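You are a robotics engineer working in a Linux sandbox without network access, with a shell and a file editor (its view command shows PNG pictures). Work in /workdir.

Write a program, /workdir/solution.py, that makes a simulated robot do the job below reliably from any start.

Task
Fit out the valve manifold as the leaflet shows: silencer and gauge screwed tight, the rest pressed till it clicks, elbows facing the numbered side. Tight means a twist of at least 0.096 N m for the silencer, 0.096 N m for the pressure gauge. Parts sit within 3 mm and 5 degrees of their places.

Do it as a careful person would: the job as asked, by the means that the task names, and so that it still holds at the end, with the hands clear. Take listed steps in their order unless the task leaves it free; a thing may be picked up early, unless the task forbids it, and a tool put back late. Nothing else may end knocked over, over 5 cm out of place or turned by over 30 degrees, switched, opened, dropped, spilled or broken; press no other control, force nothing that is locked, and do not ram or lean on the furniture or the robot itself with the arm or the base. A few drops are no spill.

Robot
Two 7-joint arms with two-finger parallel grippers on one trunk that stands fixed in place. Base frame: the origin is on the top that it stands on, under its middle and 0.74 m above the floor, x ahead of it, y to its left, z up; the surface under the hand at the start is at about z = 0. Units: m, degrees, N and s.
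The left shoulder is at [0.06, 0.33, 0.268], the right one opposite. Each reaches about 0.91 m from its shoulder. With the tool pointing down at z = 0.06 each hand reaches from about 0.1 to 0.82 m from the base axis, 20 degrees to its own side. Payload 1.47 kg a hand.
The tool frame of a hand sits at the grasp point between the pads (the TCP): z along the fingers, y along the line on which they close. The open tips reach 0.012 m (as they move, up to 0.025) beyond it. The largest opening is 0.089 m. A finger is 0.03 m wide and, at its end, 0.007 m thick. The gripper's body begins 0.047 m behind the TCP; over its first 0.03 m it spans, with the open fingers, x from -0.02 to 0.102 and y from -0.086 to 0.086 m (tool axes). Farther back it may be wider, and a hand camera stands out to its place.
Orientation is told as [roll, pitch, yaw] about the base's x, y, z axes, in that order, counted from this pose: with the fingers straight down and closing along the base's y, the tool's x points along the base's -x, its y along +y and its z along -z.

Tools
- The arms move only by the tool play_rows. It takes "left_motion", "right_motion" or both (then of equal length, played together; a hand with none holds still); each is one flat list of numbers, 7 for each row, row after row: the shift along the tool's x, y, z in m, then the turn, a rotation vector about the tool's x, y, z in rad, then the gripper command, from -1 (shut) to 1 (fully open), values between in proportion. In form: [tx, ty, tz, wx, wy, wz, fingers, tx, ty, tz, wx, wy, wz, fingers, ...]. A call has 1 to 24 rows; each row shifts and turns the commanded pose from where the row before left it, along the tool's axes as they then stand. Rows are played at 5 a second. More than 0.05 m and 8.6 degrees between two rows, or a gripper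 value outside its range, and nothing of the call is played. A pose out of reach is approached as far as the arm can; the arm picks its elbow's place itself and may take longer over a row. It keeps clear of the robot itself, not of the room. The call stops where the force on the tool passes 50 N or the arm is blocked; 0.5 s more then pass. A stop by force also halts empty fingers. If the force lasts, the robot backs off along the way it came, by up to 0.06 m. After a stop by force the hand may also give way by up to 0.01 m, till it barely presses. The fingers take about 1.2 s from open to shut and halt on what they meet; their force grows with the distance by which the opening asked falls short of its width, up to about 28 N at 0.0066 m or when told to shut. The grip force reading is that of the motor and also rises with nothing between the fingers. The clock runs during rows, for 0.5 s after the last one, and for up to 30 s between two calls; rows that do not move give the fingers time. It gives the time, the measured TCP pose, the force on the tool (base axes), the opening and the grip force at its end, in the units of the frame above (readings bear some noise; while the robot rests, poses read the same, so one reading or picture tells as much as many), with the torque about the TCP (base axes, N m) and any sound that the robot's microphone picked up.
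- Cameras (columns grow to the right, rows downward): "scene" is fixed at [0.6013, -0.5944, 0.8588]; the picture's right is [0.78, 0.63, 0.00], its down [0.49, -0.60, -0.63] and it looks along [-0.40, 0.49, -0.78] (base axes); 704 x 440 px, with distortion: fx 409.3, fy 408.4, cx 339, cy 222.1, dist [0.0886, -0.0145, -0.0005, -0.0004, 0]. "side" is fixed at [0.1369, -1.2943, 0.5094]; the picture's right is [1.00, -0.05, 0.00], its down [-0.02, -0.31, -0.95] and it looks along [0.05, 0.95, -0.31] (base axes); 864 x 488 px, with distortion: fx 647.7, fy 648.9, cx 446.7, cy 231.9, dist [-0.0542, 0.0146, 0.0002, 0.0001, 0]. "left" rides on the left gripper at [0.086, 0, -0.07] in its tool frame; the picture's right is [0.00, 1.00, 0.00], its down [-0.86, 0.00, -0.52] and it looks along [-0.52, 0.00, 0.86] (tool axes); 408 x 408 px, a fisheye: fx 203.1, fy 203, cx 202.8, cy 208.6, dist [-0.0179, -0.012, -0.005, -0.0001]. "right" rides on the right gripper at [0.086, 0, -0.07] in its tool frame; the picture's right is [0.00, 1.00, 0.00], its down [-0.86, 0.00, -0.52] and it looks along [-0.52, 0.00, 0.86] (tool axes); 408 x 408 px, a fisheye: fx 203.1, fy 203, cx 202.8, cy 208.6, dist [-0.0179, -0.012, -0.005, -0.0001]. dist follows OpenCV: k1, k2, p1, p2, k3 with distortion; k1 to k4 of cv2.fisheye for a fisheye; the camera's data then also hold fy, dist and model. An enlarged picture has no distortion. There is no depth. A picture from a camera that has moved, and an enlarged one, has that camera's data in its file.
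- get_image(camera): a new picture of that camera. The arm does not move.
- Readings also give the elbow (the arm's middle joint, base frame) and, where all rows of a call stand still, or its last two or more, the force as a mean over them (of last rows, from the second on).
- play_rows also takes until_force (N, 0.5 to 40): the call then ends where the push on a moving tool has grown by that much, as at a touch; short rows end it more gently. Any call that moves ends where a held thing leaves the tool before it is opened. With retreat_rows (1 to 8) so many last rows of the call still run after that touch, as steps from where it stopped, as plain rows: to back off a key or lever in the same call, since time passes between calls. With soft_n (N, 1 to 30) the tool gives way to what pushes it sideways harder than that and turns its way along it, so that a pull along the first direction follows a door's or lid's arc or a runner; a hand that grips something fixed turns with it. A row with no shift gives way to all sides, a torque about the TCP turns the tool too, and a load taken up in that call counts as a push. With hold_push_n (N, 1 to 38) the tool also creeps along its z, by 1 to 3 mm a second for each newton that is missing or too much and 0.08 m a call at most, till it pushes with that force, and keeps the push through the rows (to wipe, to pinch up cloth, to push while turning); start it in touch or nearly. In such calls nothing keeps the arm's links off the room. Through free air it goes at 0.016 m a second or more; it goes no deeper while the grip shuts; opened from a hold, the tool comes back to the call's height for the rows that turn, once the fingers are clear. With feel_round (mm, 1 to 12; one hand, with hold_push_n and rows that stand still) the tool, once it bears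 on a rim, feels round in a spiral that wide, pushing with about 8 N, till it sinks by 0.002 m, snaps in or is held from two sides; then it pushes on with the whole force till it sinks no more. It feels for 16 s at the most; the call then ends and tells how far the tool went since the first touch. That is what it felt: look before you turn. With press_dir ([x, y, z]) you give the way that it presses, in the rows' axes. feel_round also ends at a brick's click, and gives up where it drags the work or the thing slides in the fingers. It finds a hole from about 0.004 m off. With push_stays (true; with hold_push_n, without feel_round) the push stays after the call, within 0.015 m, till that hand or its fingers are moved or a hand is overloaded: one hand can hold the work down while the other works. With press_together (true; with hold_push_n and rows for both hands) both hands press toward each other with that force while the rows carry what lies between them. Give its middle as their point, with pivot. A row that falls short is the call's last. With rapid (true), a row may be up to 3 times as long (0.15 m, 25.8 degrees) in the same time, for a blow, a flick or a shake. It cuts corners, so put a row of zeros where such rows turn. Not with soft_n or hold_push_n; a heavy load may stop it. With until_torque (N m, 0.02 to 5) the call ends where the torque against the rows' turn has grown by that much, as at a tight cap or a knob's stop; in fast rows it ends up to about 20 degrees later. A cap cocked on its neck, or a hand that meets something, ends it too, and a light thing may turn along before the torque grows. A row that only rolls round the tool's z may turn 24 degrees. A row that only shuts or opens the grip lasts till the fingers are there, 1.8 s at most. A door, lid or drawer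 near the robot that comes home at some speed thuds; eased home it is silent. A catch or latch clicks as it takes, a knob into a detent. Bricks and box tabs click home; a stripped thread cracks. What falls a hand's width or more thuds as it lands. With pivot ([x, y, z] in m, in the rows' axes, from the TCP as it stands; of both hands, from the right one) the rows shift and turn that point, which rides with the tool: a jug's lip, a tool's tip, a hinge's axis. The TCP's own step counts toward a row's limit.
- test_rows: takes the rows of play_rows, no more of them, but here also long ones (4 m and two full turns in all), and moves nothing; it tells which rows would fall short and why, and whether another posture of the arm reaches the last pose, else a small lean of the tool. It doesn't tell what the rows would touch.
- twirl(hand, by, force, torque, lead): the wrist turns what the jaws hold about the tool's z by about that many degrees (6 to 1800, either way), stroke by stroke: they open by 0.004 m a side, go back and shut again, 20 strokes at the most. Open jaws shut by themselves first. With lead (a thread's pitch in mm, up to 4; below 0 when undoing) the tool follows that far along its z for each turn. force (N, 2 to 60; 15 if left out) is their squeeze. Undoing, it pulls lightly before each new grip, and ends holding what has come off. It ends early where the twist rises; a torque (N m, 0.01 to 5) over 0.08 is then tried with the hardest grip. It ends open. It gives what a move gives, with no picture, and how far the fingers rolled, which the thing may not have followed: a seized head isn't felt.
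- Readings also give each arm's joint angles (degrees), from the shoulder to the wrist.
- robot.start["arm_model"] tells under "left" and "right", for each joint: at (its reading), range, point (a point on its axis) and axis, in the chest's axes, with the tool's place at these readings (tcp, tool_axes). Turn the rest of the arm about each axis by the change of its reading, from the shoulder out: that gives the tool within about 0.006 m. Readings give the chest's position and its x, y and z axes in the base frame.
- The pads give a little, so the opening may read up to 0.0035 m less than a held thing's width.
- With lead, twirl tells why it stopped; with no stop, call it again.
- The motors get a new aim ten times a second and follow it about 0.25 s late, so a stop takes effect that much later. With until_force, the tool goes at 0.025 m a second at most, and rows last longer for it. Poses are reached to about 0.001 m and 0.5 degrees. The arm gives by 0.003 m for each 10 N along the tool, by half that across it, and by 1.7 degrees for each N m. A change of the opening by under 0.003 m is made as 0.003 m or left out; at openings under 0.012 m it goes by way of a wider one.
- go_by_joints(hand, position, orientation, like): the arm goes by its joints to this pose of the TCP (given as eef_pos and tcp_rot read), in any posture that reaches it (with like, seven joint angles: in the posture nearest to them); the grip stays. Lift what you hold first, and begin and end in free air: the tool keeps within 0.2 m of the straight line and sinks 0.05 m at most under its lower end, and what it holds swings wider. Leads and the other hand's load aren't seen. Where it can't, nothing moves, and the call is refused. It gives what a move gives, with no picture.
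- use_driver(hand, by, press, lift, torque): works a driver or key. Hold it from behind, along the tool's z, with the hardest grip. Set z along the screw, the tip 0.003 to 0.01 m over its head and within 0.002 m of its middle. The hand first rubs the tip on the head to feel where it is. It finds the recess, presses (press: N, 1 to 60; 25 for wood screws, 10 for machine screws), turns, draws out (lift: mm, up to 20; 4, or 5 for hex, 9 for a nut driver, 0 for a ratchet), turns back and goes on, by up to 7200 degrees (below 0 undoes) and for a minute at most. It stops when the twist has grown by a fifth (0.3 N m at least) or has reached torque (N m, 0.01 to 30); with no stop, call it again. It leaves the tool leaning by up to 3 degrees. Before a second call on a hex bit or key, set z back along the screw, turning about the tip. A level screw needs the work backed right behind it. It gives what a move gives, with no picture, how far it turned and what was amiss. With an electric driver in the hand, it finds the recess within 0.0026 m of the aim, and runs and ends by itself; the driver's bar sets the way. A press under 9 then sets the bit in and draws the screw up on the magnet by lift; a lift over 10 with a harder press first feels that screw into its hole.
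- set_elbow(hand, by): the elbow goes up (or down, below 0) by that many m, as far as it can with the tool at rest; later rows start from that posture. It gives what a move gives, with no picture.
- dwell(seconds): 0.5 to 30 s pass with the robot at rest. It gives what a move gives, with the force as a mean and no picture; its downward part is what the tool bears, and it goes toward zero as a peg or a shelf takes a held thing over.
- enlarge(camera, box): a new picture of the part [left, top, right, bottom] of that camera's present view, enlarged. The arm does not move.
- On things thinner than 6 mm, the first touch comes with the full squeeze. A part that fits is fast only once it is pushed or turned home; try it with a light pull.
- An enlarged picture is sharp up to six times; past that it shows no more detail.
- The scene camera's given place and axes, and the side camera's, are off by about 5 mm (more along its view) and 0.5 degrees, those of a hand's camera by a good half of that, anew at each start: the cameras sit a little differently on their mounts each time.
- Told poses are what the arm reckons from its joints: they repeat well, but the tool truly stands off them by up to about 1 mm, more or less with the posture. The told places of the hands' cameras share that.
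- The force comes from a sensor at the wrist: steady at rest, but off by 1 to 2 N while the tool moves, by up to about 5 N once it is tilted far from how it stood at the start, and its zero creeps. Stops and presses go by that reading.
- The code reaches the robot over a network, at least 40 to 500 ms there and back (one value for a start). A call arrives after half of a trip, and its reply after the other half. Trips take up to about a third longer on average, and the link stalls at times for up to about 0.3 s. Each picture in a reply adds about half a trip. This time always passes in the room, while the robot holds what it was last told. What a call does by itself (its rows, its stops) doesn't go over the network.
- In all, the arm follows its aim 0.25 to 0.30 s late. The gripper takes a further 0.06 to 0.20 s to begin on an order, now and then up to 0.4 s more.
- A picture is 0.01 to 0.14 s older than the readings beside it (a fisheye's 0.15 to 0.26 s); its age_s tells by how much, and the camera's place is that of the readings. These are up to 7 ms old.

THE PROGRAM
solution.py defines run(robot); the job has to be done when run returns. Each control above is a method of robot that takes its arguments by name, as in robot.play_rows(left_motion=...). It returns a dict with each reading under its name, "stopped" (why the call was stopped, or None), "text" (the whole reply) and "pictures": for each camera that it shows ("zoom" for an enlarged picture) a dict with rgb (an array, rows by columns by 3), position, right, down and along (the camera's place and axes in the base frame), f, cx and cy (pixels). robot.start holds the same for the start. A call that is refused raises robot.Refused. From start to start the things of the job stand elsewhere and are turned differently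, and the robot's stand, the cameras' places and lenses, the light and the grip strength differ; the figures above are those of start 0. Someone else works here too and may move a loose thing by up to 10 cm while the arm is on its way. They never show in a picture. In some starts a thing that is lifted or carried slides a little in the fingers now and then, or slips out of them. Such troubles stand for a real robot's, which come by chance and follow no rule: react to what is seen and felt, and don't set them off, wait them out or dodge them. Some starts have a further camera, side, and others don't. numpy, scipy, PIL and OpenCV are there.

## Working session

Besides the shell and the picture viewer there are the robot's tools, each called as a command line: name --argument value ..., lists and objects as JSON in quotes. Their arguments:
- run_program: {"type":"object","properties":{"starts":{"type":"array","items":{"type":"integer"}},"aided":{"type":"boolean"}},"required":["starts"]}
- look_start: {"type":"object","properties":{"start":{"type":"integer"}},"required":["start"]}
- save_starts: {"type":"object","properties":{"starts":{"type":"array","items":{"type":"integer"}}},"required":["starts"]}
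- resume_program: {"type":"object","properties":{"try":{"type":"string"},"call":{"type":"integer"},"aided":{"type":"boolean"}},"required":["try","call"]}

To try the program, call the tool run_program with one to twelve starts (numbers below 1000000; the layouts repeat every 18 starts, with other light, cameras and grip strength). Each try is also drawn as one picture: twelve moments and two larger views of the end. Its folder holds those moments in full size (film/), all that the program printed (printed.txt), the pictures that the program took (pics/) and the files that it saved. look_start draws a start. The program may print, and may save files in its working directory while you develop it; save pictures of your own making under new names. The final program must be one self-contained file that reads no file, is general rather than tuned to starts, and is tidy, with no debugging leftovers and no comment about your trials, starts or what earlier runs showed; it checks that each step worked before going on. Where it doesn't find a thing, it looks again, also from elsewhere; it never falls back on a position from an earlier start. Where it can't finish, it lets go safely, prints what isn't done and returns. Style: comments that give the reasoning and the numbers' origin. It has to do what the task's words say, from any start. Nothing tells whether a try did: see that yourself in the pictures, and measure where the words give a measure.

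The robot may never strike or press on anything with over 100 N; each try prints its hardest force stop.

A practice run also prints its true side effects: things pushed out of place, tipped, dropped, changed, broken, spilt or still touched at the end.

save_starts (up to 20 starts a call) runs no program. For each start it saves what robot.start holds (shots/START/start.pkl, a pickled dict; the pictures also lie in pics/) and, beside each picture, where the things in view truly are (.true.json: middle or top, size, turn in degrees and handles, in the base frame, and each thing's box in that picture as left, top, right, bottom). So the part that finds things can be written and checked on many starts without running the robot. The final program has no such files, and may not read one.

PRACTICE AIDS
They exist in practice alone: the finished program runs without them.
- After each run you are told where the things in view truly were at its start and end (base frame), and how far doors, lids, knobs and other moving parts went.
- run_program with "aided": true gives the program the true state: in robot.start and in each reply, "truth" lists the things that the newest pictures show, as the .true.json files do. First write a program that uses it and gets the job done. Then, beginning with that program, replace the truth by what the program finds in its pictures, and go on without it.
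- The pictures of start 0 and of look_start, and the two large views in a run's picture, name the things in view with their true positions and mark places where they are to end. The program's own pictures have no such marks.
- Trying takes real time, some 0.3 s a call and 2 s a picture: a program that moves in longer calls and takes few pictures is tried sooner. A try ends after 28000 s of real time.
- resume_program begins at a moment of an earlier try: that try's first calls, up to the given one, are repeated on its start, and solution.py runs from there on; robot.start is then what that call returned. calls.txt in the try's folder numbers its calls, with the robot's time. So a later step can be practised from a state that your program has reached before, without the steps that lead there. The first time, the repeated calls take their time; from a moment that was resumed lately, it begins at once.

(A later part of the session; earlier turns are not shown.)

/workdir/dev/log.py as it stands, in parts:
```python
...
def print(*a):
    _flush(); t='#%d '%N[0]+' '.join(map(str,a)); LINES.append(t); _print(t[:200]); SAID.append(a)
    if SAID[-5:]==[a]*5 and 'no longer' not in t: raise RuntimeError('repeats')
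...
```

```bash
cd /workdir/dev; cat p1_shape.py p2_view.py p3_eye.py; cat log.py drop.py
```

```text
# ---------------------------------------------------------------- shapes

class Solid:
    """A convex piece of one colour. A mark is a flat patch printed on another piece."""

    def __init__(self, colour, points, mark=False):
        self.colour, self.mark = colour, mark
        self.points = np.array(points, float) * MM
        self.middle = self.points.mean(0)
        self.planes = np.unique(ConvexHull(self.points).equations.round(7), axis=0)

    def crossing(self, origin, rays):
        """Where each ray origin + t * ray enters and leaves the piece (a miss: enter > leave)."""
        height = self.planes[:, :3] @ origin + self.planes[:, 3]
        slope = rays @ self.planes[:, :3].T
        t = -height / np.where(np.abs(slope) < 1e-12, 1e-12, slope)
        return np.where(slope <= -1e-12, t, -np.inf).max(1), np.where(slope > -1e-12, t, np.inf).min(1)

    def distance(self, points):
        """Distance to the farthest face: never more than the true one, negative inside."""
        return (points @ self.planes[:, :3].T + self.planes[:, 3]).max(1)


def box(colour, xs, ys, zs, mark=False):
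    return Solid(colour, [(x, y, z) for x in xs for y in ys for z in zs], mark)


def lathe(colour, profile, at=(0, 0, 0), axis=Z, sides=20, mark=False):
    """A round piece from (height, diameter) pairs along an axis."""
    a = np.arange(sides) * 2 * np.pi / sides
    points = [(d / 2 * math.cos(t), d / 2 * math.sin(t), h) for h, d in profile for t in a]
    return Solid(colour, apply(frame(axis, Y if abs(axis[1]) < 0.5 else X, at), points), mark)


# ---------------------------------------------------------------- pictures

MAT, DARK, LIGHT, RED, GREEN, BLUE, BRASS, STEEL = range(8)


def ramp(v, low, high):
    return np.clip((v - low) / (high - low), 0, 1)


def hue(rgb):
    logs = np.log(rgb + 6)
    return logs[..., [0, 2]] - logs[..., 1:2]


def mat_among(colours, guess):
    """The mat's colour among these, from a guess at it; the guess itself where little of it shows."""
    for _ in range(3):
        near = (np.linalg.norm(hue(colours) - hue(guess), axis=1) < 0.1) \
            & (np.abs(np.log((colours[:, 1] + 6) / guess[1])) < 0.5)
        if near.mean() > 0.08:
            guess = np.median(colours[near], 0)
    return guess


class View:
    """A hand camera's picture, with the tool's pose at that moment."""

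    def __init__(self, picture, tool, eye):
        self.data, self.tool, self.eye = picture, tool, eye
        self.rgb = picture["rgb"].astype(np.float32)
        self.smooth = cv2.GaussianBlur(self.rgb, (0, 0), 0.7)

    def mat(self):
        """The mat's colour in this picture, which serves as its white balance."""
        return mat_among(self.smooth[::4, ::4].reshape(-1, 3), self.eye.mat)

    @property
    def camera(self):
        return self.tool @ self.eye.mount

    def pixels(self, points, T=None):
        """Pixels of points; T takes them into the camera's frame (default: from the base's)."""
        return pixels(self.data, apply(inv(self.camera) if T is None else T, points))

    def inside(self, uv, margin=3):
        h, w = self.rgb.shape[:2]
        ok = (uv[..., 0] > margin) & (uv[..., 0] < w - 1 - margin) \
            & (uv[..., 1] > margin) & (uv[..., 1] < h - 1 - margin)
        if self.data.get("model") == "fisheye":  # the picture is a disc as wide as the frame
            ok &= np.hypot(uv[..., 0] - self.data["cx"], uv[..., 1] - self.data["cy"]) < w / 2 - margin
        return ok

    def sample(self, uv, image=None):
        uv = uv.astype(np.float32)
        return cv2.remap(self.smooth if image is None else image, uv[..., 0], uv[..., 1],
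                         cv2.INTER_LINEAR, borderMode=cv2.BORDER_REPLICATE)

    def classes(self, rgb):
        """Each pixel's membership of MAT ... STEEL.

        With u = log(red / green) and v = log(blue / green), taken against the mat, grey lies at
        (0.24, 0.12), red at (1.4, 0), blue at (-0.15, 0.7), green at (-0.85, -0.45) and brass at
        (0.5, -0.35), in light and shade alike. The ramps stand about half way between these.
        Steel is any grey. It may mirror the mat, and so may black, which glare makes as bright as that.
        """
        logs = np.log(rgb / self.mat + 0.08)
        u, v = logs[..., 0] - logs[..., 1], logs[..., 2] - logs[..., 1]
        red = ramp(u + 0.5 * v, 0.55, 0.85)
        blue = ramp(v - 0.5 * u, 0.2, 0.4)
        green = ramp(-u - v, 0.2, 0.4) * ramp(-np.maximum(u, v), 0.04, 0.12)
        brass = ramp(0.5 * u - v, 0.12, 0.3) * ramp(u, 0.1, 0.25) * (1 - red)
        plain = np.clip(1 - red - blue - green - brass, 0, 1)
        level = logs.mean(-1)
        grey = np.maximum(ramp(u + 0.5 * v, 0.07, 0.18), np.maximum(ramp(-level, 1.0, 1.3), ramp(level, 0.55, 0.75)))
        dark = np.maximum(grey * (1 - ramp(level, 0.0, 0.4)), 0.7 * ramp(-level, 0.4, 0.9))
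        return np.stack([plain * (1 - grey), plain * dark, plain * grey * ramp(level, -0.35, 0.05),
                         red, green, blue, brass, plain * (0.55 + 0.45 * grey)], -1).astype(np.float32)


def pixels(lens, points):
    """Pixels of points given in the camera's frame: OpenCV's fisheye model, or a pinhole."""
    x, y, z = np.moveaxis(points, -1, 0)
    if lens.get("model") == "fisheye":
        r = np.hypot(x, y) + 1e-12
        t = np.arctan2(r, z)
        bent = np.minimum(t, 1.3)  # the polynomial holds only within the lens's field
        scale = t * np.polyval(list(lens["dist"][::-1]) + [1], bent * bent) / r
    else:
        scale = 1 / np.maximum(z, 1e-4)
    return np.stack([lens["f"] * x * scale + lens["cx"],
                     lens.get("fy", lens["f"]) * y * scale + lens["cy"]], -1)


def rims(view, solids, T, screens=(), spacing=4):
    """Points on the visible outlines of the solids (T: their frame into the camera's).

    Returns the points, the outward normals in the picture and the colours inside.
    Screens are (solids, pose in the camera's frame) of other things that may hide them.
    """
    origin = inv(T)[:3, 3]
    out = []
    for solid in solids:
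        seen = apply(T, solid.points)
        if seen[:, 2].min() < 0.02:
            continue
        corners = solid.points[cv2.convexHull((seen[:, :2] / seen[:, 2:]).astype(np.float32) * 1000,
                                              returnPoints=False).ravel()]
        corners = np.vstack([corners, corners[:1]])
        along = np.r_[0, np.cumsum(np.linalg.norm(np.diff(view.pixels(corners, T), axis=0), axis=1))]
        s = np.arange(spacing / 2, along[-1], max(spacing, along[-1] / 250))
        points, ahead, behind = (np.stack([np.interp((s + d) % along[-1], along, c) for c in corners.T], 1)
                                 for d in (0, 2.5, -2.5))
        uv = view.pixels(points, T)
        chord = view.pixels(ahead, T) - view.pixels(behind, T)
        length = np.linalg.norm(chord, axis=1)
        keep = (length > 4.6) & view.inside(uv, 6)  # a short chord means a corner
        normals = np.stack([chord[:, 1], -chord[:, 0]], 1) / np.maximum(length, 1e-9)[:, None]
        # A point is of no use where another piece hides it or goes on in the same colour.
        beyond = points + 0.04 * (points - solid.middle)
        for other in solids:
            if other is not solid and not other.mark:
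                enter, leave = other.crossing(origin, beyond - origin)
                same = other.colour == solid.colour and not solid.mark
                keep &= ~((enter < leave) & (same | (enter < 0.99)))
        for others, S in screens:
            there = inv(S)
            rays = apply(there @ T, beyond) - there[:3, 3]
            for other in others:
                enter, leave = other.crossing(there[:3, 3], rays)
                keep &= ~((enter < leave) & (leave > 0) & ((enter < 0.99) | (other.colour == solid.colour)))
        out.append((points[keep], normals[keep], np.full(keep.sum(), solid.colour)))
    if not out:
        return np.zeros((0, 3)), np.zeros((0, 2)), np.zeros(0, int)
    return [np.concatenate(part) for part in zip(*out)]


def edges(view, uv, normals, colours, reach):
    """Along each normal, the offset (px) of the best edge within reach, and its strength."""
    span = int(math.ceil(reach)) + 4
    steps = np.arange(-span, span + 1)
    profile = view.sample(uv[:, None] + steps[None, :, None] * normals[:, None])
    inner, outer = profile[:, :-4], profile[:, 4:]
    # A change of hue counts for more than one of brightness, which a shadow also makes.
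    ratio = np.log(outer + 12) - np.log(inner + 12)
    bright = ratio.mean(2, keepdims=True)
    contrast = np.sqrt(bright[..., 0] ** 2 + 9 * ((ratio - bright) ** 2).sum(2))
    likeness = np.take_along_axis(view.classes(profile), colours[:, None, None], 2)[..., 0]
    contrast *= 0.15 + np.maximum(likeness[:, :-4] - likeness[:, 4:], 0)
    offsets = steps[2:-2]
    best = (contrast * np.exp(-0.5 * (offsets / (0.8 * reach)) ** 2))[:, 2:-2].argmax(1) + 2
    # The edge lies at the centroid of the steepest change between the colours on its two sides.
    rows = np.arange(len(uv))
    way = outer[rows, best] - inner[rows, best]
    slope = np.einsum("ijk,ik->ij", profile[:, 2:] - profile[:, :-2], way)
    around = best[:, None] + 1 + np.arange(-3, 4)
    slope = np.take_along_axis(slope, around, 1)
    weight = np.maximum(slope - 0.4 * slope.max(1, keepdims=True), 0) + 1e-9
    return (weight * steps[1:-1][around]).sum(1) / weight.sum(1), contrast[rows, best]


def fit(sights, sigma, reaches):
    """Least-squares fit of outlines to the pictures' edges.

    sights: (view, solids, place, screens), where place(x) is the solids' pose in that camera's
    frame for the unknowns x. These start at 0 and have the prior spread sigma.
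    Returns x and the share of the outlines that ends on an edge.
    """
    sigma = np.array(sigma, float)
    x, share = np.zeros(len(sigma)), 0.0
    for reach in reaches:
        gaps, slopes, trust = [], [], []
        for view, solids, place, screens in sights:
            points, normals, colours = rims(view, solids, place(x), screens)
            if len(points) < 5:
                continue
            uv = view.pixels(points, place(x))
            offset, strength = edges(view, uv, normals, colours, reach)
            slopes.append(np.stack([((view.pixels(points, place(x + d)) - uv) * normals).sum(1) * 1000
                                    for d in np.diag(sigma / 1000)], 1))
            gaps.append(offset)
            trust.append(np.clip(strength / 0.15 - 0.3, 0, 1))
        if not gaps:
            return x, 0.0
        gaps, J, trust = np.concatenate(gaps), np.concatenate(slopes), np.concatenate(trust)
        step = np.zeros(len(x))
        for scale in (reach / 2, reach / 3, reach / 4, reach / 4):
            # Cauchy weights; neighbouring points err alike, so each counts as good to 2 px.
            w = trust / (1 + ((gaps - J @ step) / scale) ** 2) / 4
            step = np.linalg.solve(J.T @ (w[:, None] * J) + np.eye(len(x)), J.T @ (w * gaps) - x / sigma)
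        x = x + step * sigma
        share = float(np.mean(trust * (np.abs(gaps - J @ step) < 1.5)))
    return x, share


class Eye:
    """What is known of one hand's camera: its place on the tool and how it shows the mat."""

    def __init__(self, picture, tool):
        axes = np.stack([picture[k] for k in ("right", "down", "along")], 1)
        self.mount = inv(tool) @ pose(Rotation.from_matrix(axes).as_matrix(), picture["position"])
        self.lens = {k: v for k, v in picture.items() if k != "rgb"}
        self.size = picture["rgb"].shape[0]
        self.learn_mat([picture["rgb"]])

    def learn_mat(self, pictures):
        """The mat is the greenest large area that the pictures show."""
        colours = np.vstack([cv2.blur(rgb.astype(np.float32), (5, 5))[:len(rgb) * 3 // 5:2, ::2].reshape(-1, 3)
                             for rgb in pictures])
        colours = colours[colours.sum(1) > 60]
        order = np.argsort(hue(colours).sum(1))
        self.mat = mat_among(colours, np.median(colours[order[len(order) // 20:len(order) // 5]], 0))

    def calibrate(self, view, width):
        """The camera sits some 3 mm off its given place along each axis: the fingers show where.

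        A true fit finds over half of their outlines and a false one under a third.
        """
        outline, tries = hand_outline(width), []
        for guess in sorted(itertools.product((0, -5, 5, -10, 10), repeat=3), key=np.linalg.norm):
            first = moved(self.mount, np.array(guess) * MM)
            x, share = fit([(view, outline, lambda x: inv(twist(x) @ first), [])],
                           [0.006] * 3 + [0.005] * 3, (14, 10, 6, 3, 2, 2))
            tries.append((share, twist(x) @ first))
            if share > 0.52 and len(tries) >= 7:
                break
        share, self.mount = max(tries, key=lambda t: t[0])
        return share


import pickle,time,traceback
np.set_printoptions(suppress=True,linewidth=200)
LOG={'views':[],'marks':[]}; N=[0]; VERBOSE=True
_call=Body.call
def _c(self,control,**a):
    N[0]+=1
    r=_call(self,control,**a); lines=r['text'].split('\n')
    LOG.setdefault('all',[]).append((N[0],control,{k:v for k,v in a.items() if 'motion' not in k},r['text']))
    far=[l for l in lines if 'out of reach' in l and control=='play_rows']
    touch='until_force' in a and r['stopped'] and 'changed by' in r['stopped']
    if 'feel_round' in a: touch=True
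    if control=='go_by_joints': LOG.setdefault('texts',[]).append((N[0],r['text']))
    if control in('twirl','set_elbow') or (r['stopped'] and not touch) or r.get('heard') or far:
        LOG.setdefault('texts',[]).append((N[0],r['text']))
        h=a.get('hand') or [h for h in HANDS if h+'_motion' in a][0]
        extra=[l for l in lines if not l.startswith(('t:','left_','right_','chest','stopped in','heard','stops so')) and 'joints allow' not in l]
        _note('[#%d %s]'%(N[0],' '.join(filter(None,[(r['stopped'] or '').split('; the comm')[0].split('hand): ')[-1][:70],str(r.get('heard','')),str(r.get('fingers rolled','')),' '.join(far).split('can: ')[-1][:90]]))))
    return r
Body.call=_c
_pic=Body.picture
def _p(self,hand,box=None):
    v=_pic(self,hand,box); F=FIT[0]
    who=[f.name for f in traceback.extract_stack() if f.name in('survey','look','hand_over','aim','stands')][-1:]
    LOG['views'].append(dict(n=N[0],h=hand,who=who and who[0],pic=v.data,tool=v.tool,tools={h:self.tool(h) for h in HANDS},w={h:self.width(h) for h in HANDS},
        mount=v.eye.mount,load={h:l and (l.kind.name,l.pose) for h,l in F.load.items()},manifold=F.bench.manifold,fitted=[(t.kind.name,t.pose) for t in F.bench.fitted],
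        loose=[(t.kind.name,t.pose,t.down,t.score) for t in F.bench.loose],truth=self.state.get('truth')))
    return v
Body.picture=_p
BUF=[]
def _note(t): BUF.append(t)
def _flush():
    if BUF: LINES.append(' '.join(BUF)); BUF.clear()
def _wrap(name,show):
    f=getattr(Fitter,name)
    def g(self,*a,**k):
        n=N[0]; r=f(self,*a,**k); s=show(self,r,*a,**k)
        if s: _note(s)
        return r
    setattr(Fitter,name,g)
def _mm(v): return ','.join('%.1f'%x for x in np.array(v)*1000)
_wrap('survey',lambda s,r:'#%d SURVEY '%N[0]+' '.join('%s%.1f'%(t.kind.name[:3],t.score) for t in s.bench.loose))
_wrap('look',lambda s,r,t,p:'#%d look %s %s %s'%(N[0],r[0][0],t.kind.name[:3],r[1] and ('%s %.2f'%(_mm(r[1].middle),r[1].score))))
_wrap('pick',lambda s,r,p:'w%.1f/%.1f%s'%(s.body.width(p.hand)*1000,p.grasp.width*1000,' ASIDE' if p.aside else ''))
_wrap('shove',lambda s,r,p:'SHOVE to %s'%_mm(p.aside.middle))
PL=[None]
def _aim(s,r,h,p): PL[0]=r; return '#%d seat %s'%(N[0],_mm((r-p)[:2,3]))
_wrap('aim',_aim)
def _left(s,h): return '%.1f'%((s.body.tool(h)@s.load[h].pose-PL[0])[2,3]*1000) if s.load[h] else '-'
_wrap('push',lambda s,r,h,f,**k:'%d%s:%s'%(f,'F' if 'feel_round' in k else '',_left(s,h)))
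_wrap('stands',lambda s,r,*a:'STANDS %s'%r)
def _ins(s,r,h): _note('ok %s t=%.0f'%(h[0],s.body.state['t'])); _flush()
_wrap('insert',_ins)
_rs=refit_held
def refit_held(solids,T,pinch,axis,*a):
    r=_rs(solids,T,pinch,axis,*a); _note('%s %.2f %s %.0fd'%('pass' if axis is X else 'held',r[1],_mm(apply(inv(T),r[0][:3,3])),angle(inv(T)@r[0]))); return r
LINES=[]; _print=print
SAID=[]
def print(*a):
    _flush(); t='#%d '%N[0]+' '.join(map(str,a)); LINES.append(t); _print(t[:200]); SAID.append(a)
    if SAID[-5:]==[a]*5 and 'no longer' not in t: raise RuntimeError('repeats')
FIT=[None]; FIRST=[]
class _Proxy:
    def __init__(s,robot,start): s._r=robot; s.start=start
    def __getattr__(s,k): return getattr(s._r,k)
def _resumed(robot):
    import glob
    run,n=open('/workdir/dev/RESUME').read().split(); n=int(n); N[0]=n
    D=pickle.load(open(glob.glob('/workdir/runs/%s*/log.pkl'%run)[-1],'rb')); K={k.name:k for k,_,_ in STEPS}
    F=Fitter(_Proxy(robot,D['start'])); F.body.state.update(robot.start); LOG['start']=D['start']
    for h,e in F.body.eyes.items(): e.mount=D['mounts'][h]; e.mat=D['mats'][h]; F.body.asked[h]=F.body.width(h)
    first=[v for v in D['views'] if v['who']=='survey' and v['pic'].get('model')=='fisheye'][:8]; LOG['views']+=first
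    v=([v for v in D['views'] if v['n']>n]+D['views'][-1:])[0]; B=F.bench; B.manifold=v['manifold']; F.surveys=1
    lay_out(B,[Chart(View(w['pic'],w['tool'],F.body.eyes[w['h']]),WIDEST) for w in first])
    B.fitted=[Thing(K[k],T) for k,T in v['fitted']]; B.loose=[Thing(K[k],T,d,s) for k,T,d,s in v['loose']]
    return F
def run(robot):
    LOG['start']=dict(robot.start); t=time.process_time()
    try:
        if FIRST:
            STEPS[:]=[STEPS[i] for i in FIRST]+[s for i,s in enumerate(STEPS) if i not in FIRST]; _st=Fitter.step
            def st(self,kind):
                if len(self.bench.fitted)>=len(FIRST): raise Stuck('enough')
                return _st(self,kind)
            Fitter.step=st
        FIT[0]=_resumed(robot) if robot.start['t']>1 else Fitter(robot); FIT[0].work()
    except Exception: print(''.join(traceback.format_exc().splitlines(True)[-7:]))
    if FIT[0]: LOG['mounts']={h:e.mount for h,e in FIT[0].body.eyes.items()}; LOG['mats']={h:e.mat for h,e in FIT[0].body.eyes.items()}
    pickle.dump(LOG,open('log.pkl','wb')); print('cpu %.0f'%(time.process_time()-t)); open('trace.txt','w').write('\n'.join(LINES)+'\n')
import random
RNG=random.Random(); DROPPED={}; PLAN={}
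_travel=Fitter.travel; _set_in=Fitter.set_in; _step=Fitter.step
ARM=[False]
def set_in(self,hand):
    k=len(self.bench.fitted)
    if not PLAN:
        RNG.seed(int(abs(LOG['start']['left_eef_pos'][0])*1e4)+int(self.body.state['t']*10)); PLAN.update({i:1 for i in RNG.sample(range(5),2)+RNG.sample(range(5,9),2)+[9,RNG.choice((10,11))]})
    ARM[0]=k in PLAN and k not in DROPPED
    try: return _set_in(self,hand)
    finally: ARM[0]=False
def travel(self,hand,T,within):
    if not(ARM[0] and self.load[hand]): return _travel(self,hand,T,within)
    body=self.body
    path=self.planner.route(hand,body.tool(hand),body.joints(hand)[6],T,body.width(hand),self.load[hand])
    P=np.abs(apply(inv(self.bench.manifold),np.array([(p@self.load[hand].pose)[:3,3] for p in path])))
    over=np.nonzero((P[:,0]<0.07)&(P[:,1]<0.18))[0]
    if not len(over): return _travel(self,hand,T,within)
    j=max(int(RNG.choice(list(over)))-1,0); DROPPED[len(self.bench.fitted)]=1; ARM[0]=False
    rows=body.rows(hand,path)[:j+4]; rows+=[[0]*6+[0]]*(j+4-len(rows))
    g=float(np.clip(2*(body.width(hand)+0.012)/WIDEST-1,-1,1))
    for r in rows[j:]: r[6]=g
    first=len(rows)%24
    for part in [rows[:first]]+[rows[i:i+24] for i in range(first,len(rows),24)]:
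        if part: body.call('play_rows',**{hand+'_motion':sum(part,[])})
    name=self.load[hand].kind.name; self.load[hand]=None; body.asked[hand]=body.width(hand)
    raise Trouble('DROP %s at %s'%(name,_mm(apply(inv(self.bench.manifold),path[min(j+2,len(path)-1)][:3,3]))))
FAILS={}
def step(self,kind):
    k=len(self.bench.fitted)
    try: return _step(self,kind)
    except Trouble as t:
        if 'no longer' not in str(t) and 'DROP' not in str(t): FAILS[k]=FAILS.get(k,0)+1
        if FAILS.get(k,0)>=3:
            print('GIVEN UP',kind.name,t); self.bench.fitted.append(Thing(kind,shift(2,2,0)))
        raise Trouble(str(t))
Fitter.set_in=set_in; Fitter.travel=travel; Fitter.step=step
_wrap('survey',lambda s,r:'ON: '+' '.join('%s%.1f@%s'%(t.kind.name[:3],t.score,_mm(apply(inv(s.bench.manifold),t.middle))) for t in s.bench.loose if t.middle[2]>0.026))
_print=lambda t: None
```

```bash
cd /workdir/dev; cat ax.py; ls -d ../runs/034*; tail -n 14 ../runs/034_start97/trace.txt | cut -c1-700
```

```text
import pickle,sys,glob,re
D=pickle.load(open(glob.glob('/workdir/runs/%s*/log.pkl'%sys.argv[1])[-1],'rb')); h={'l':'left','r':'right'}[sys.argv[2]]
for n,c,a,t in D['all']:
    if int(sys.argv[3])<=n<=int(sys.argv[4]):
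        d=dict(l.split(': ',1) for l in t.split('\n') if ': ' in l)
        f=[v for k,v in d.items() if k.startswith(h+'_contact')]
        print(n,c[:6],{k[:6]:v for k,v in a.items() if k not in('press_dir','position','orientation','like','box','camera')} or '',d.get(h+'_eef_pos'),d.get(h+'_tcp_rot'),'F',*f,'T',d.get(h+'_torque'),'w',d.get(h+'_grip_width'),d.get('heard',''),[l[:90] for l in t.split('\n') if l.startswith('stopped')] or '',d.get(h+'_joint angles') if len(sys.argv)>5 else '')
../runs/034_start100
../runs/034_start102
../runs/034_start104
../runs/034_start107
../runs/034_start93
../runs/034_start94
../runs/034_start97
../runs/034_start99
#1130 silencer in the right-hand hole: the right hand does not get to [ 0.34 -0.74  0.3 ]
[#1131 row 3 (row 3: joint 6, 7 at its end (1 is at the shoulder); short by 0.04 m and 7.0 degree] [#1132 row 1 (row 1: joint 6, 7 at its end (1 is at the shoulder); short by 0.043 m and 7.0 degre] [#1133 row 1 (row 1: joint 6, 7 at its end (1 is at the shoulder); short by 0.043 m and 7.0 degre] [#1134 row 1 (row 1: joint 6, 7 at its end (1 is at the shoulder); short by 0.043 m and 7.0 degre]
#1134 silencer in the right-hand hole: the right hand does not get to [ 0.34 -0.74  0.3 ]
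[#1135 row 3 (row 3: joint 6, 7 at its end (1 is at the shoulder); short by 0.044 m and 8.0 degre] [#1136 row 1 (row 1: joint 6, 7 at its end (1 is at the shoulder); short by 0.043 m and 7.0 degre] [#1137 row 1 (row 1: joint 6, 7 at its end (1 is at the shoulder); short by 0.043 m and 7.0 degre] [#1138 row 1 (row 1: joint 6, 7 at its end (1 is at the shoulder); short by 0.043 m and 7.0 degre]
#1138 silencer in the right-hand hole: the right hand does not get to [ 0.34 -0.74  0.3 ]
#1138   File "solution.py", line 1652, in work
    print(f"{kind.name} {where}: {trouble}")
    ~~~~~^^^^^^^^^^^^^^^^^^^^^^^^^^^^^^^^^^^
  File "solution.py", line 1727, in print
    if SAID[-5:]==[a]*5 and 'no longer' not in t: raise RuntimeError('repeats')
                                                  ^^^^^^^^^^^^^^^^^^^^^^^^^^^^^
RuntimeError: repeats

#1138 cpu 1035
```

```bash
cd /workdir/dev; cat t_c.py; cat lib.py; cat dt.py; python3 - <<'E'
import pickle
D=pickle.load(open('/workdir/runs/034_start97/log.pkl','rb'))
print(D['start']['arm_model']['right']['range'])
E
```

```text
exec(open('lib.py').read())
np.set_printoptions(suppress=True,linewidth=150,precision=3)
D,V=logged('034_start93')
vs=[v for n,v in V.items() if 316<n<=339 and v['who']=='survey']
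B=bench_of(D,vs[-1]); B.loose=[]; ims=[]
print('leaflet edge',[ (x,bool(B.top[B.fixed.cells(np.array([x,0.002,0]))]),B.fixed.at(np.array([x,0.002,0]))) for x in (0.5,0.52,0.53,0.54,0.55,0.56,0.57)])
for v in vs:
    ch=Chart(v['view'],WIDEST); find_parts(ch,B)
    print(v['n'],[(t.kind.name,t.middle,t.down.round(1),round(t.score,2)) for t in B.loose if np.linalg.norm(t.middle[:2]-(0.526,0))<0.06])
    im=(ch.classes[...,:7]@PAL).clip(0,255).astype(np.uint8); im[~ch.seen]//=3
    top=reframe(B.top,Heights.CORNER,ch.corner,ch.seen.shape)>0; im[~top]=im[~top]//2+60
    c=ch.pixels(np.array([0.526,0.002,0.02]))
    if v['view'].inside(v['view'].pixels(np.array([[0.526,0.002,0.02]])))[0]: ims.append(cv2.resize(cv2.getRectSubPix(im,(200,200),(float(c[1]),float(c[0]))),None,fx=2,fy=2))
sheet(ims,4)
P=Planner({h:Arm(D['start'],h) for h in HANDS},B); B.loose=[]; B.fitted=[]
for k in KIND.values():
  if k in (RED_VALVE,GREEN_VALVE): continue
  for down in k.rests+([Z,X] if k is ELBOW else []):
    out=[]
    for yaw in (10,100,220):
        t=Thing(k,k.resting(down,yaw,np.array((0.43,0.25,0))),down); B.loose=[t]; t0=time.time(); p=P.plan(t)
        out.append('None' if p is None else 'shove' if not p.opening else 'aside%s'%p.aside.down.round(1) if p.aside else 'direct'); out[-1]+=' %.0fs'%(time.time()-t0)
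    print(k.name,down,out)
import glob,pickle,sys,time,json
src=''.join(open(f).read() for f in sorted(glob.glob('/workdir/dev/p[0-9]*.py')))
exec(compile(src,'sol','exec'))
def L(f): return pickle.load(open(f,'rb'))
def survey(s,run='*'):
    D=L(glob.glob(f'/workdir/runs/{run}_start{s}/survey.pkl')[-1]); st=D['start']
    eyes={h:Eye(st['pictures'][h],tool_pose(st[h+'_eef_pos'],st[h+'_tcp_rot'])) for h in HANDS}
    V={(v['h'],v['tag']):View(v['pic'],pose(v['pose'][1],v['pose'][0]),eyes[v['h']]) for v in D['views']}
    return D,eyes,V
PAL=np.array([[60,110,80],[0,0,0],[255,255,255],[255,0,0],[0,255,0],[0,0,255],[255,180,0]],np.float32)
def overlay(view,solids,T,screens=(),k=2,im=None,reach=3):
    if im is None: im=cv2.resize(np.clip(255*(view.rgb/255)**0.75,0,255).astype(np.uint8),None,fx=k,fy=k,interpolation=cv2.INTER_CUBIC)
    P,N,C=rims(view,solids,T,screens)
    if len(P):
        uv=view.pixels(P,T); off,st=edges(view,uv,N,C,reach)
        for a,o,s in zip(uv,off,st):
            cv2.circle(im,tuple(((a+0.5)*k-0.5).round().astype(int).tolist()),1,(255,255,0) if abs(o)<1.5 and s>0.1 else (255,0,255),-1)
    return im
def sheet(ims,cols,f='/tmp/a.png',scale=1):
    h=max(i.shape[0] for i in ims); w=max(i.shape[1] for i in ims); n=-(-len(ims)//cols)
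    W=np.zeros((h*n,w*cols,3),np.uint8)
    for k,i in enumerate(ims): W[k//cols*h:k//cols*h+i.shape[0],k%cols*w:k%cols*w+i.shape[1]]=i
    cv2.imwrite(f,cv2.resize(W,None,fx=scale,fy=scale,interpolation=cv2.INTER_AREA)[...,::-1])
KIND={k.name:k for k,_,_ in STEPS}
def logged(run):
    D=L(glob.glob(f'/workdir/runs/{run}*/log.pkl')[-1]); st=D['start']
    eyes={h:Eye(st['pictures'][h],tool_pose(st[h+'_eef_pos'],st[h+'_tcp_rot'])) for h in HANDS} if 'left' in st['pictures'] and 'right' in st['pictures'] else None
    for h,e in eyes.items(): e.mount=D['mounts'][h]; e.mat=D['mats'][h]
    for v in D['views']: v['view']=View(v['pic'],v['tool'],eyes[v['h']])
    return D,{v['n']:v for v in D['views']}
def show(v,k=1): return cv2.resize(np.clip(255*(v.rgb/255)**0.75,0,255).astype(np.uint8),None,fx=k,fy=k,interpolation=cv2.INTER_CUBIC)
def bench_of(D,v):
    B=Bench([Arm(D['start'],h).shoulder for h in HANDS]); B.manifold=v['manifold']
    lay_out(B,[Chart(w['view'],WIDEST) for w in D['views'][:10] if w['who']=='survey' and w['pic'].get('model')=='fisheye'])
    B.fitted=[Thing(KIND[n],T) for n,T in v['fitted']]; B.loose=[Thing(KIND[n],T,d,s) for n,T,d,s in v['loose']]
    return B
def classmap(v):
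    c=v.classes(v.smooth)[...,:7]; return (c@PAL/np.maximum(c.sum(-1,keepdims=True),1)).astype(np.uint8)
def cached(s,W={}):
    if not W: W.update(L('/tmp/worlds.pkl'))
    w=W[s]; arms={h:Arm(w['start'],h) for h in HANDS}; B=Bench([a.shoulder for a in arms.values()])
    B.manifold,B.fixed.z,B.top=w['manifold'],w['fixed'],w['top']; B.loose=[Thing(KIND[n],T,d,s) for n,T,d,s in w['loose']]
    return B,Planner(arms,B)
import sys,glob,re
for f in sorted(glob.glob('/workdir/runs/%s*/trace.txt'%sys.argv[1])):
    print('==',f.split('/')[3]); on=False
    for l in open(f):
        l=l.strip()
        if 'DROP' in l: on=True
        if on:
            l=re.sub(r'SURVEY.*?ON:','ON:',l); l=re.sub(r'pass .*? (ok|$)',r'..\1',l); l=re.sub(r'held .*? ok','..ok',l); l=re.sub(r'\[#\d+ row.*?\)\]','',l)
            print(l[:int(sys.argv[2]) if len(sys.argv)>2 else 200])
            if 'ok ' in l or 'GIVEN' in l: on=False
[[-175.0, 175.0], [-116.0, 118.0], [-175.0, 175.0], [-3.0, 181.0], [-175.0, 175.0], [-95.0, 178.0], [-175.0, 175.0]]
```

```bash
cd /workdir/dev; python3 - <<'E'
import pickle
D=pickle.load(open('/workdir/runs/034_start97/log.pkl','rb'))
prev=None
for n,c,a,t in D['all']:
    d=dict(l.split(': ',1) for l in t.split('\n') if ': ' in l)
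    q=d.get('right_joint angles')
    if q and n>1060 and q!=prev: print(n,c[:6],d.get('right_eef_pos'),d.get('right_tcp_rot'),q)
    prev=q or prev
E
python3 - <<'E'
# how often does q5 get large / q6 small in ordinary runs
import pickle,glob,json
for f in sorted(glob.glob('/workdir/runs/03[34]*/log.pkl')):
    D=pickle.load(open(f,'rb')); lo=999; hi=0; flips=[]
    for n,c,a,t in D['all']:
        d=dict(l.split(': ',1) for l in t.split('\n') if ': ' in l)
        for h in ('left','right'):
            q=d.get(h+'_joint angles')
            if q:
                q=json.loads(q); lo=min(lo,q[5]); hi=max(hi,abs(q[4]))
                if q[5]<0 or abs(q[4])>100: flips.append((n,h[0],round(q[4]),round(q[5])))
    print(f.split('/')[3],lo,hi,len(flips),flips[:4])
E
```

```text
1061 play_r [0.3349, -0.7349, 0.3001] [0.0, -0.1, -89.9] [-164.3, -6.5, 105.1, 102.8, 6.4, 75.4, -150.9]
1062 play_r [0.3349, -0.7349, 0.3001] [0.0, -0.1, -89.9] [-164.3, -6.5, 105.0, 102.8, 6.4, 75.4, -150.8]
1064 play_r [0.335, -0.7349, 0.3001] [0.0, -0.2, -89.9] [-164.2, -6.5, 105.0, 102.8, 6.4, 75.4, -150.8]
1066 play_r [0.335, -0.7349, 0.3001] [0.0, -0.1, -89.9] [-164.3, -6.5, 105.0, 102.8, 6.4, 75.4, -150.9]
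1068 play_r [0.335, -0.7349, 0.3] [0.0, -0.1, -89.9] [-164.3, -6.5, 105.0, 102.8, 6.5, 75.4, -150.9]
1069 play_r [0.335, -0.7349, 0.3001] [0.0, -0.1, -89.9] [-164.2, -6.5, 105.0, 102.8, 6.5, 75.4, -150.9]
1070 play_r [0.3351, -0.7348, 0.3001] [0.0, -0.2, -89.9] [-164.2, -6.5, 105.0, 102.8, 6.4, 75.4, -150.9]
1071 play_r [0.335, -0.7349, 0.3001] [0.0, -0.1, -89.9] [-164.2, -6.5, 105.0, 102.8, 6.5, 75.4, -150.9]
1072 go_by_ [0.3349, -0.7347, 0.3] [0.2, -0.1, -89.9] [-61.3, 1.8, 5.6, 103.0, -0.1, 75.0, -145.9]
1073 play_r [0.494, -0.091, 0.2071] [-29.9, -32.4, 118.5] [-27.4, -7.7, 45.6, 136.1, 68.0, 41.7, 38.9]
1074 play_r [0.3009, 0.1516, 0.1546] [45.1, 0.3, -0.1] [-0.9, 14.1, 66.7, 132.9, 82.7, 7.8, 160.8]
1075 play_r [0.3005, 0.1509, 0.1525] [45.2, 0.3, -0.1] [-0.9, 14.5, 66.8, 132.9, 83.7, 7.4, 159.6]
1077 play_r [0.3004, 0.1509, 0.1524] [45.1, 0.3, 0.0] [-0.9, 14.5, 66.8, 133.0, 83.6, 7.4, 159.6]
1078 play_r [0.3, 0.1764, 0.1283] [44.9, -0.1, 0.1] [6.5, 26.7, 64.1, 126.9, 86.2, -2.6, 151.8]
1079 play_r [0.3, 0.1762, 0.128] [44.9, -0.1, 0.1] [6.4, 26.8, 64.2, 126.8, 86.4, -2.7, 151.6]
1080 play_r [0.3003, 0.1931, 0.1093] [45.0, 0.3, 0.2] [10.4, 35.3, 62.9, 119.5, 99.1, -7.9, 134.5]
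1081 play_r [0.3005, 0.1933, 0.1095] [45.1, 0.3, 0.2] [10.4, 35.3, 62.9, 119.5, 99.1, -7.8, 134.5]
1082 play_r [0.3005, 0.1929, 0.1092] [45.0, 0.3, 0.2] [10.4, 35.3, 62.9, 119.5, 99.1, -7.9, 134.6]
1087 play_r [0.2514, -0.0585, 0.1296] [-6.5, -7.5, 158.8] [-18.0, 71.5, 104.5, 134.5, 113.1, -77.1, -40.1]
1088 play_r [0.2534, -0.1149, 0.1014] [0.0, -0.1, -179.8] [-22.4, 61.9, 99.3, 141.7, 115.0, -73.6, -62.2]
1089 play_r [0.2544, -0.1141, 0.1034] [0.0, -0.1, 179.7] [-22.4, 61.8, 99.4, 141.3, 115.2, -73.7, -62.0]
1091 play_r [0.2538, -0.1145, 0.0854] [0.0, 0.8, -179.6] [-21.4, 61.2, 96.6, 143.2, 112.3, -71.4, -60.5]
1092 play_r [0.2535, -0.1147, 0.0844] [0.4, 1.1, 179.9] [-20.8, 60.8, 96.2, 143.1, 112.2, -71.4, -59.8]
1093 play_r [0.2552, -0.1148, 0.0845] [-0.1, 0.8, -179.6] [-21.5, 61.3, 96.4, 143.1, 112.1, -71.3, -60.8]
1094 play_r [0.2547, -0.1147, 0.0806] [0.1, 0.8, -179.5] [-21.2, 61.1, 95.7, 143.3, 111.6, -70.9, -60.5]
1095 play_r [0.2538, -0.1151, 0.0685] [-0.6, 2.3, 179.9] [-20.8, 59.4, 94.0, 145.6, 109.0, -68.0, -57.4]
1096 play_r [0.2538, -0.1149, 0.0667] [-0.5, 2.5, 180.0] [-20.5, 59.2, 93.6, 145.7, 108.6, -67.7, -57.1]
1097 play_r [0.2538, -0.1149, 0.0666] [-0.5, 2.5, 180.0] [-20.4, 59.1, 93.5, 145.7, 108.7, -67.6, -57.2]
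1098 play_r [0.2515, -0.1164, 0.1205] [-0.6, 2.4, -179.9] [-24.2, 58.6, 103.4, 142.8, 117.1, -73.4, -61.5]
1099 play_r [0.2514, -0.1153, 0.1259] [-0.5, 2.3, -180.0] [-24.0, 58.6, 104.0, 142.0, 118.0, -74.1, -61.9]
1100 play_r [0.4359, -0.1925, 0.0997] [-0.1, -0.2, -137.8] [-34.1, 65.9, 88.2, 114.8, 111.6, -78.7, -144.1]
1102 play_r [0.4528, -0.1782, 0.0866] [0.1, 0.4, -136.0] [-30.2, 67.7, 85.7, 110.3, 109.5, -78.3, -146.7]
1103 play_r [0.453, -0.1781, 0.0518] [0.1, 0.3, -136.0] [-29.2, 69.4, 81.8, 111.4, 106.5, -75.1, -145.4]
1104 play_r [0.4529, -0.178, 0.0265] [0.1, 0.4, -136.0] [-28.5, 70.7, 78.9, 112.0, 104.1, -72.7, -144.5]
1106 play_r [0.4525, -0.1783, 0.0867] [0.1, 0.4, -136.0] [-30.2, 67.5, 85.6, 110.4, 109.6, -78.2, -146.6]
1107 play_r [0.4186, 0.2399, 0.0896] [-0.2, -44.9, 90.2] [15.4, 68.3, 67.7, 72.8, 130.1, -33.0, -17.0]
1108 play_r [0.4208, 0.2402, 0.0914] [0.2, -45.3, 89.9] [15.1, 68.9, 68.5, 72.1, 130.2, -33.4, -17.8]
1109 play_r [0.4202, 0.24, 0.0906] [-0.2, -44.9, 90.2] [15.5, 68.7, 68.1, 72.0, 130.0, -33.5, -17.5]
1110 play_r [0.42, 0.2398, 0.0898] [-0.2, -44.8, 90.2] [15.5, 68.7, 68.0, 72.2, 130.0, -33.5, -17.4]
1112 play_r [0.4201, 0.2398, 0.0898] [-0.2, -44.8, 90.2] [15.5, 68.7, 68.0, 72.1, 130.0, -33.5, -17.4]
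1114 play_r [0.4201, 0.2398, 0.0898] [-0.2, -44.8, 90.2] [15.4, 68.7, 68.0, 72.1, 130.0, -33.5, -17.4]
1115 play_r [0.4201, 0.2398, 0.0898] [-0.2, -44.8, 90.2] [15.5, 68.7, 68.0, 72.1, 130.0, -33.5, -17.4]
1117 play_r [0.4202, 0.1978, 0.132] [-0.3, -44.8, 90.2] [6.1, 61.8, 71.8, 82.5, 132.8, -33.9, -16.7]
1118 play_r [0.4796, -0.4072, 0.2433] [-4.0, 22.8, -140.1] [-69.0, 84.8, 121.3, 107.9, 108.3, -94.7, -175.7]
1119 play_r [0.4771, -0.4071, 0.2431] [-3.4, 22.6, -139.8] [-69.5, 84.7, 121.4, 108.9, 108.3, -94.6, -175.3]
1120 play_r [0.4761, -0.4074, 0.2434] [-3.4, 22.6, -139.9] [-69.7, 84.7, 121.5, 109.1, 108.3, -94.6, -175.3]
1121 play_r [0.4752, -0.4079, 0.243] [-3.4, 22.6, -139.9] [-69.8, 84.8, 121.5, 109.3, 108.4, -94.6, -175.3]
1122 play_r [0.4742, -0.4084, 0.2433] [-3.4, 22.6, -139.9] [-70.0, 84.8, 121.6, 109.5, 108.5, -94.6, -175.3]
1123 play_r [0.4734, -0.4091, 0.2431] [-3.4, 22.6, -139.9] [-70.2, 84.9, 121.6, 109.6, 108.5, -94.7, -175.3]
1124 play_r [0.4726, -0.4097, 0.243] [-2.9, 22.6, -139.7] [-70.5, 84.7, 121.6, 110.2, 108.3, -94.6, -175.2]
1125 play_r [0.4717, -0.41, 0.244] [-2.9, 22.6, -139.7] [-70.6, 84.7, 121.8, 110.2, 108.5, -94.7, -175.2]
1126 play_r [0.4708, -0.4102, 0.2442] [-2.9, 22.6, -139.7] [-70.7, 84.8, 121.8, 110.4, 108.5, -94.7, -175.2]
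1127 play_r [0.47, -0.411, 0.2439] [-2.9, 22.6, -139.6] [-70.9, 84.8, 121.9, 110.5, 108.6, -94.7, -175.2]
1128 play_r [0.4691, -0.4113, 0.2438] [-2.4, 22.0, -139.5] [-70.9, 84.4, 121.7, 110.7, 108.5, -95.0, -175.1]
1129 play_r [0.4682, -0.412, 0.2439] [-2.4, 22.0, -139.5] [-71.0, 84.5, 121.8, 110.9, 108.5, -95.0, -175.1]
1130 play_r [0.4676, -0.4124, 0.2438] [-2.4, 22.0, -139.5] [-71.2, 84.5, 121.8, 111.1, 108.6, -95.0, -175.1]
1131 play_r [0.4676, -0.4124, 0.2437] [-2.4, 22.0, -139.5] [-71.2, 84.5, 121.8, 111.0, 108.6, -95.0, -175.1]
1132 play_r [0.4663, -0.4143, 0.2439] [-1.9, 22.0, -139.3] [-71.6, 84.5, 121.9, 111.5, 108.4, -95.0, -175.1]
1133 play_r [0.4655, -0.4141, 0.2438] [-1.9, 22.0, -139.3] [-71.8, 84.5, 122.0, 111.8, 108.5, -94.9, -175.0]
1134 play_r [0.4646, -0.4146, 0.2437] [-1.9, 21.9, -139.3] [-71.9, 84.6, 122.0, 111.9, 108.5, -95.0, -175.1]
1135 play_r [0.4638, -0.415, 0.2446] [-1.9, 21.9, -139.3] [-72.0, 84.5, 122.1, 111.9, 108.6, -95.1, -175.1]
1136 play_r [0.4627, -0.4156, 0.2447] [-1.3, 21.8, -139.1] [-72.3, 84.4, 122.1, 112.5, 108.4, -95.0, -174.9]
1137 play_r [0.4621, -0.4161, 0.2445] [-1.3, 21.9, -139.1] [-72.4, 84.5, 122.2, 112.6, 108.5, -95.0, -175.0]
1138 play_r [0.4613, -0.4165, 0.2443] [-1.3, 21.9, -139.1] [-72.6, 84.5, 122.3, 112.8, 108.6, -95.0, -175.0]
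033_start100 18.4 80.8 0 []
033_start103 7.3 79.4 0 []
033_start106 12.0 76.0 0 []
033_start93 -6.8 73.0 68 [(291, 'r', 57, -3), (292, 'r', 57, -3), (293, 'r', 57, -3), (294, 'r', 57, -3)]
033_start94 -17.0 75.9 10 [(55, 'r', 25, -17), (56, 'r', 26, -17), (57, 'r', 26, -17), (58, 'r', 26, -17)]
033_start95 5.3 76.3 0 []
033_start96 1.3 84.1 0 []
033_start99 10.2 74.7 0 []
034_start100 9.0 80.2 0 []
034_start102 7.1 97.3 0 []
034_start104 4.9 101.2 2 [(208, 'l', -101, 64), (209, 'l', -101, 64)]
034_start107 1.4 104.4 19 [(95, 'l', 103, 52), (96, 'l', 104, 53), (97, 'l', 104, 53), (98, 'l', 104, 53)]
034_start93 -6.6 76.0 56 [(445, 'r', 54, -3), (446, 'r', 54, -4), (447, 'r', 54, -3), (448, 'r', 54, -3)]
034_start94 -16.3 82.1 9 [(53, 'r', 27, -16), (54, 'r', 27, -16), (55, 'r', 27, -16), (57, 'r', 27, -16)]
034_start97 -95.1 132.8 76 [(43, 'r', 89, 0), (44, 'r', 89, -4), (45, 'r', 90, -4), (46, 'r', 89, -4)]
034_start99 10.6 75.2 0 []
```

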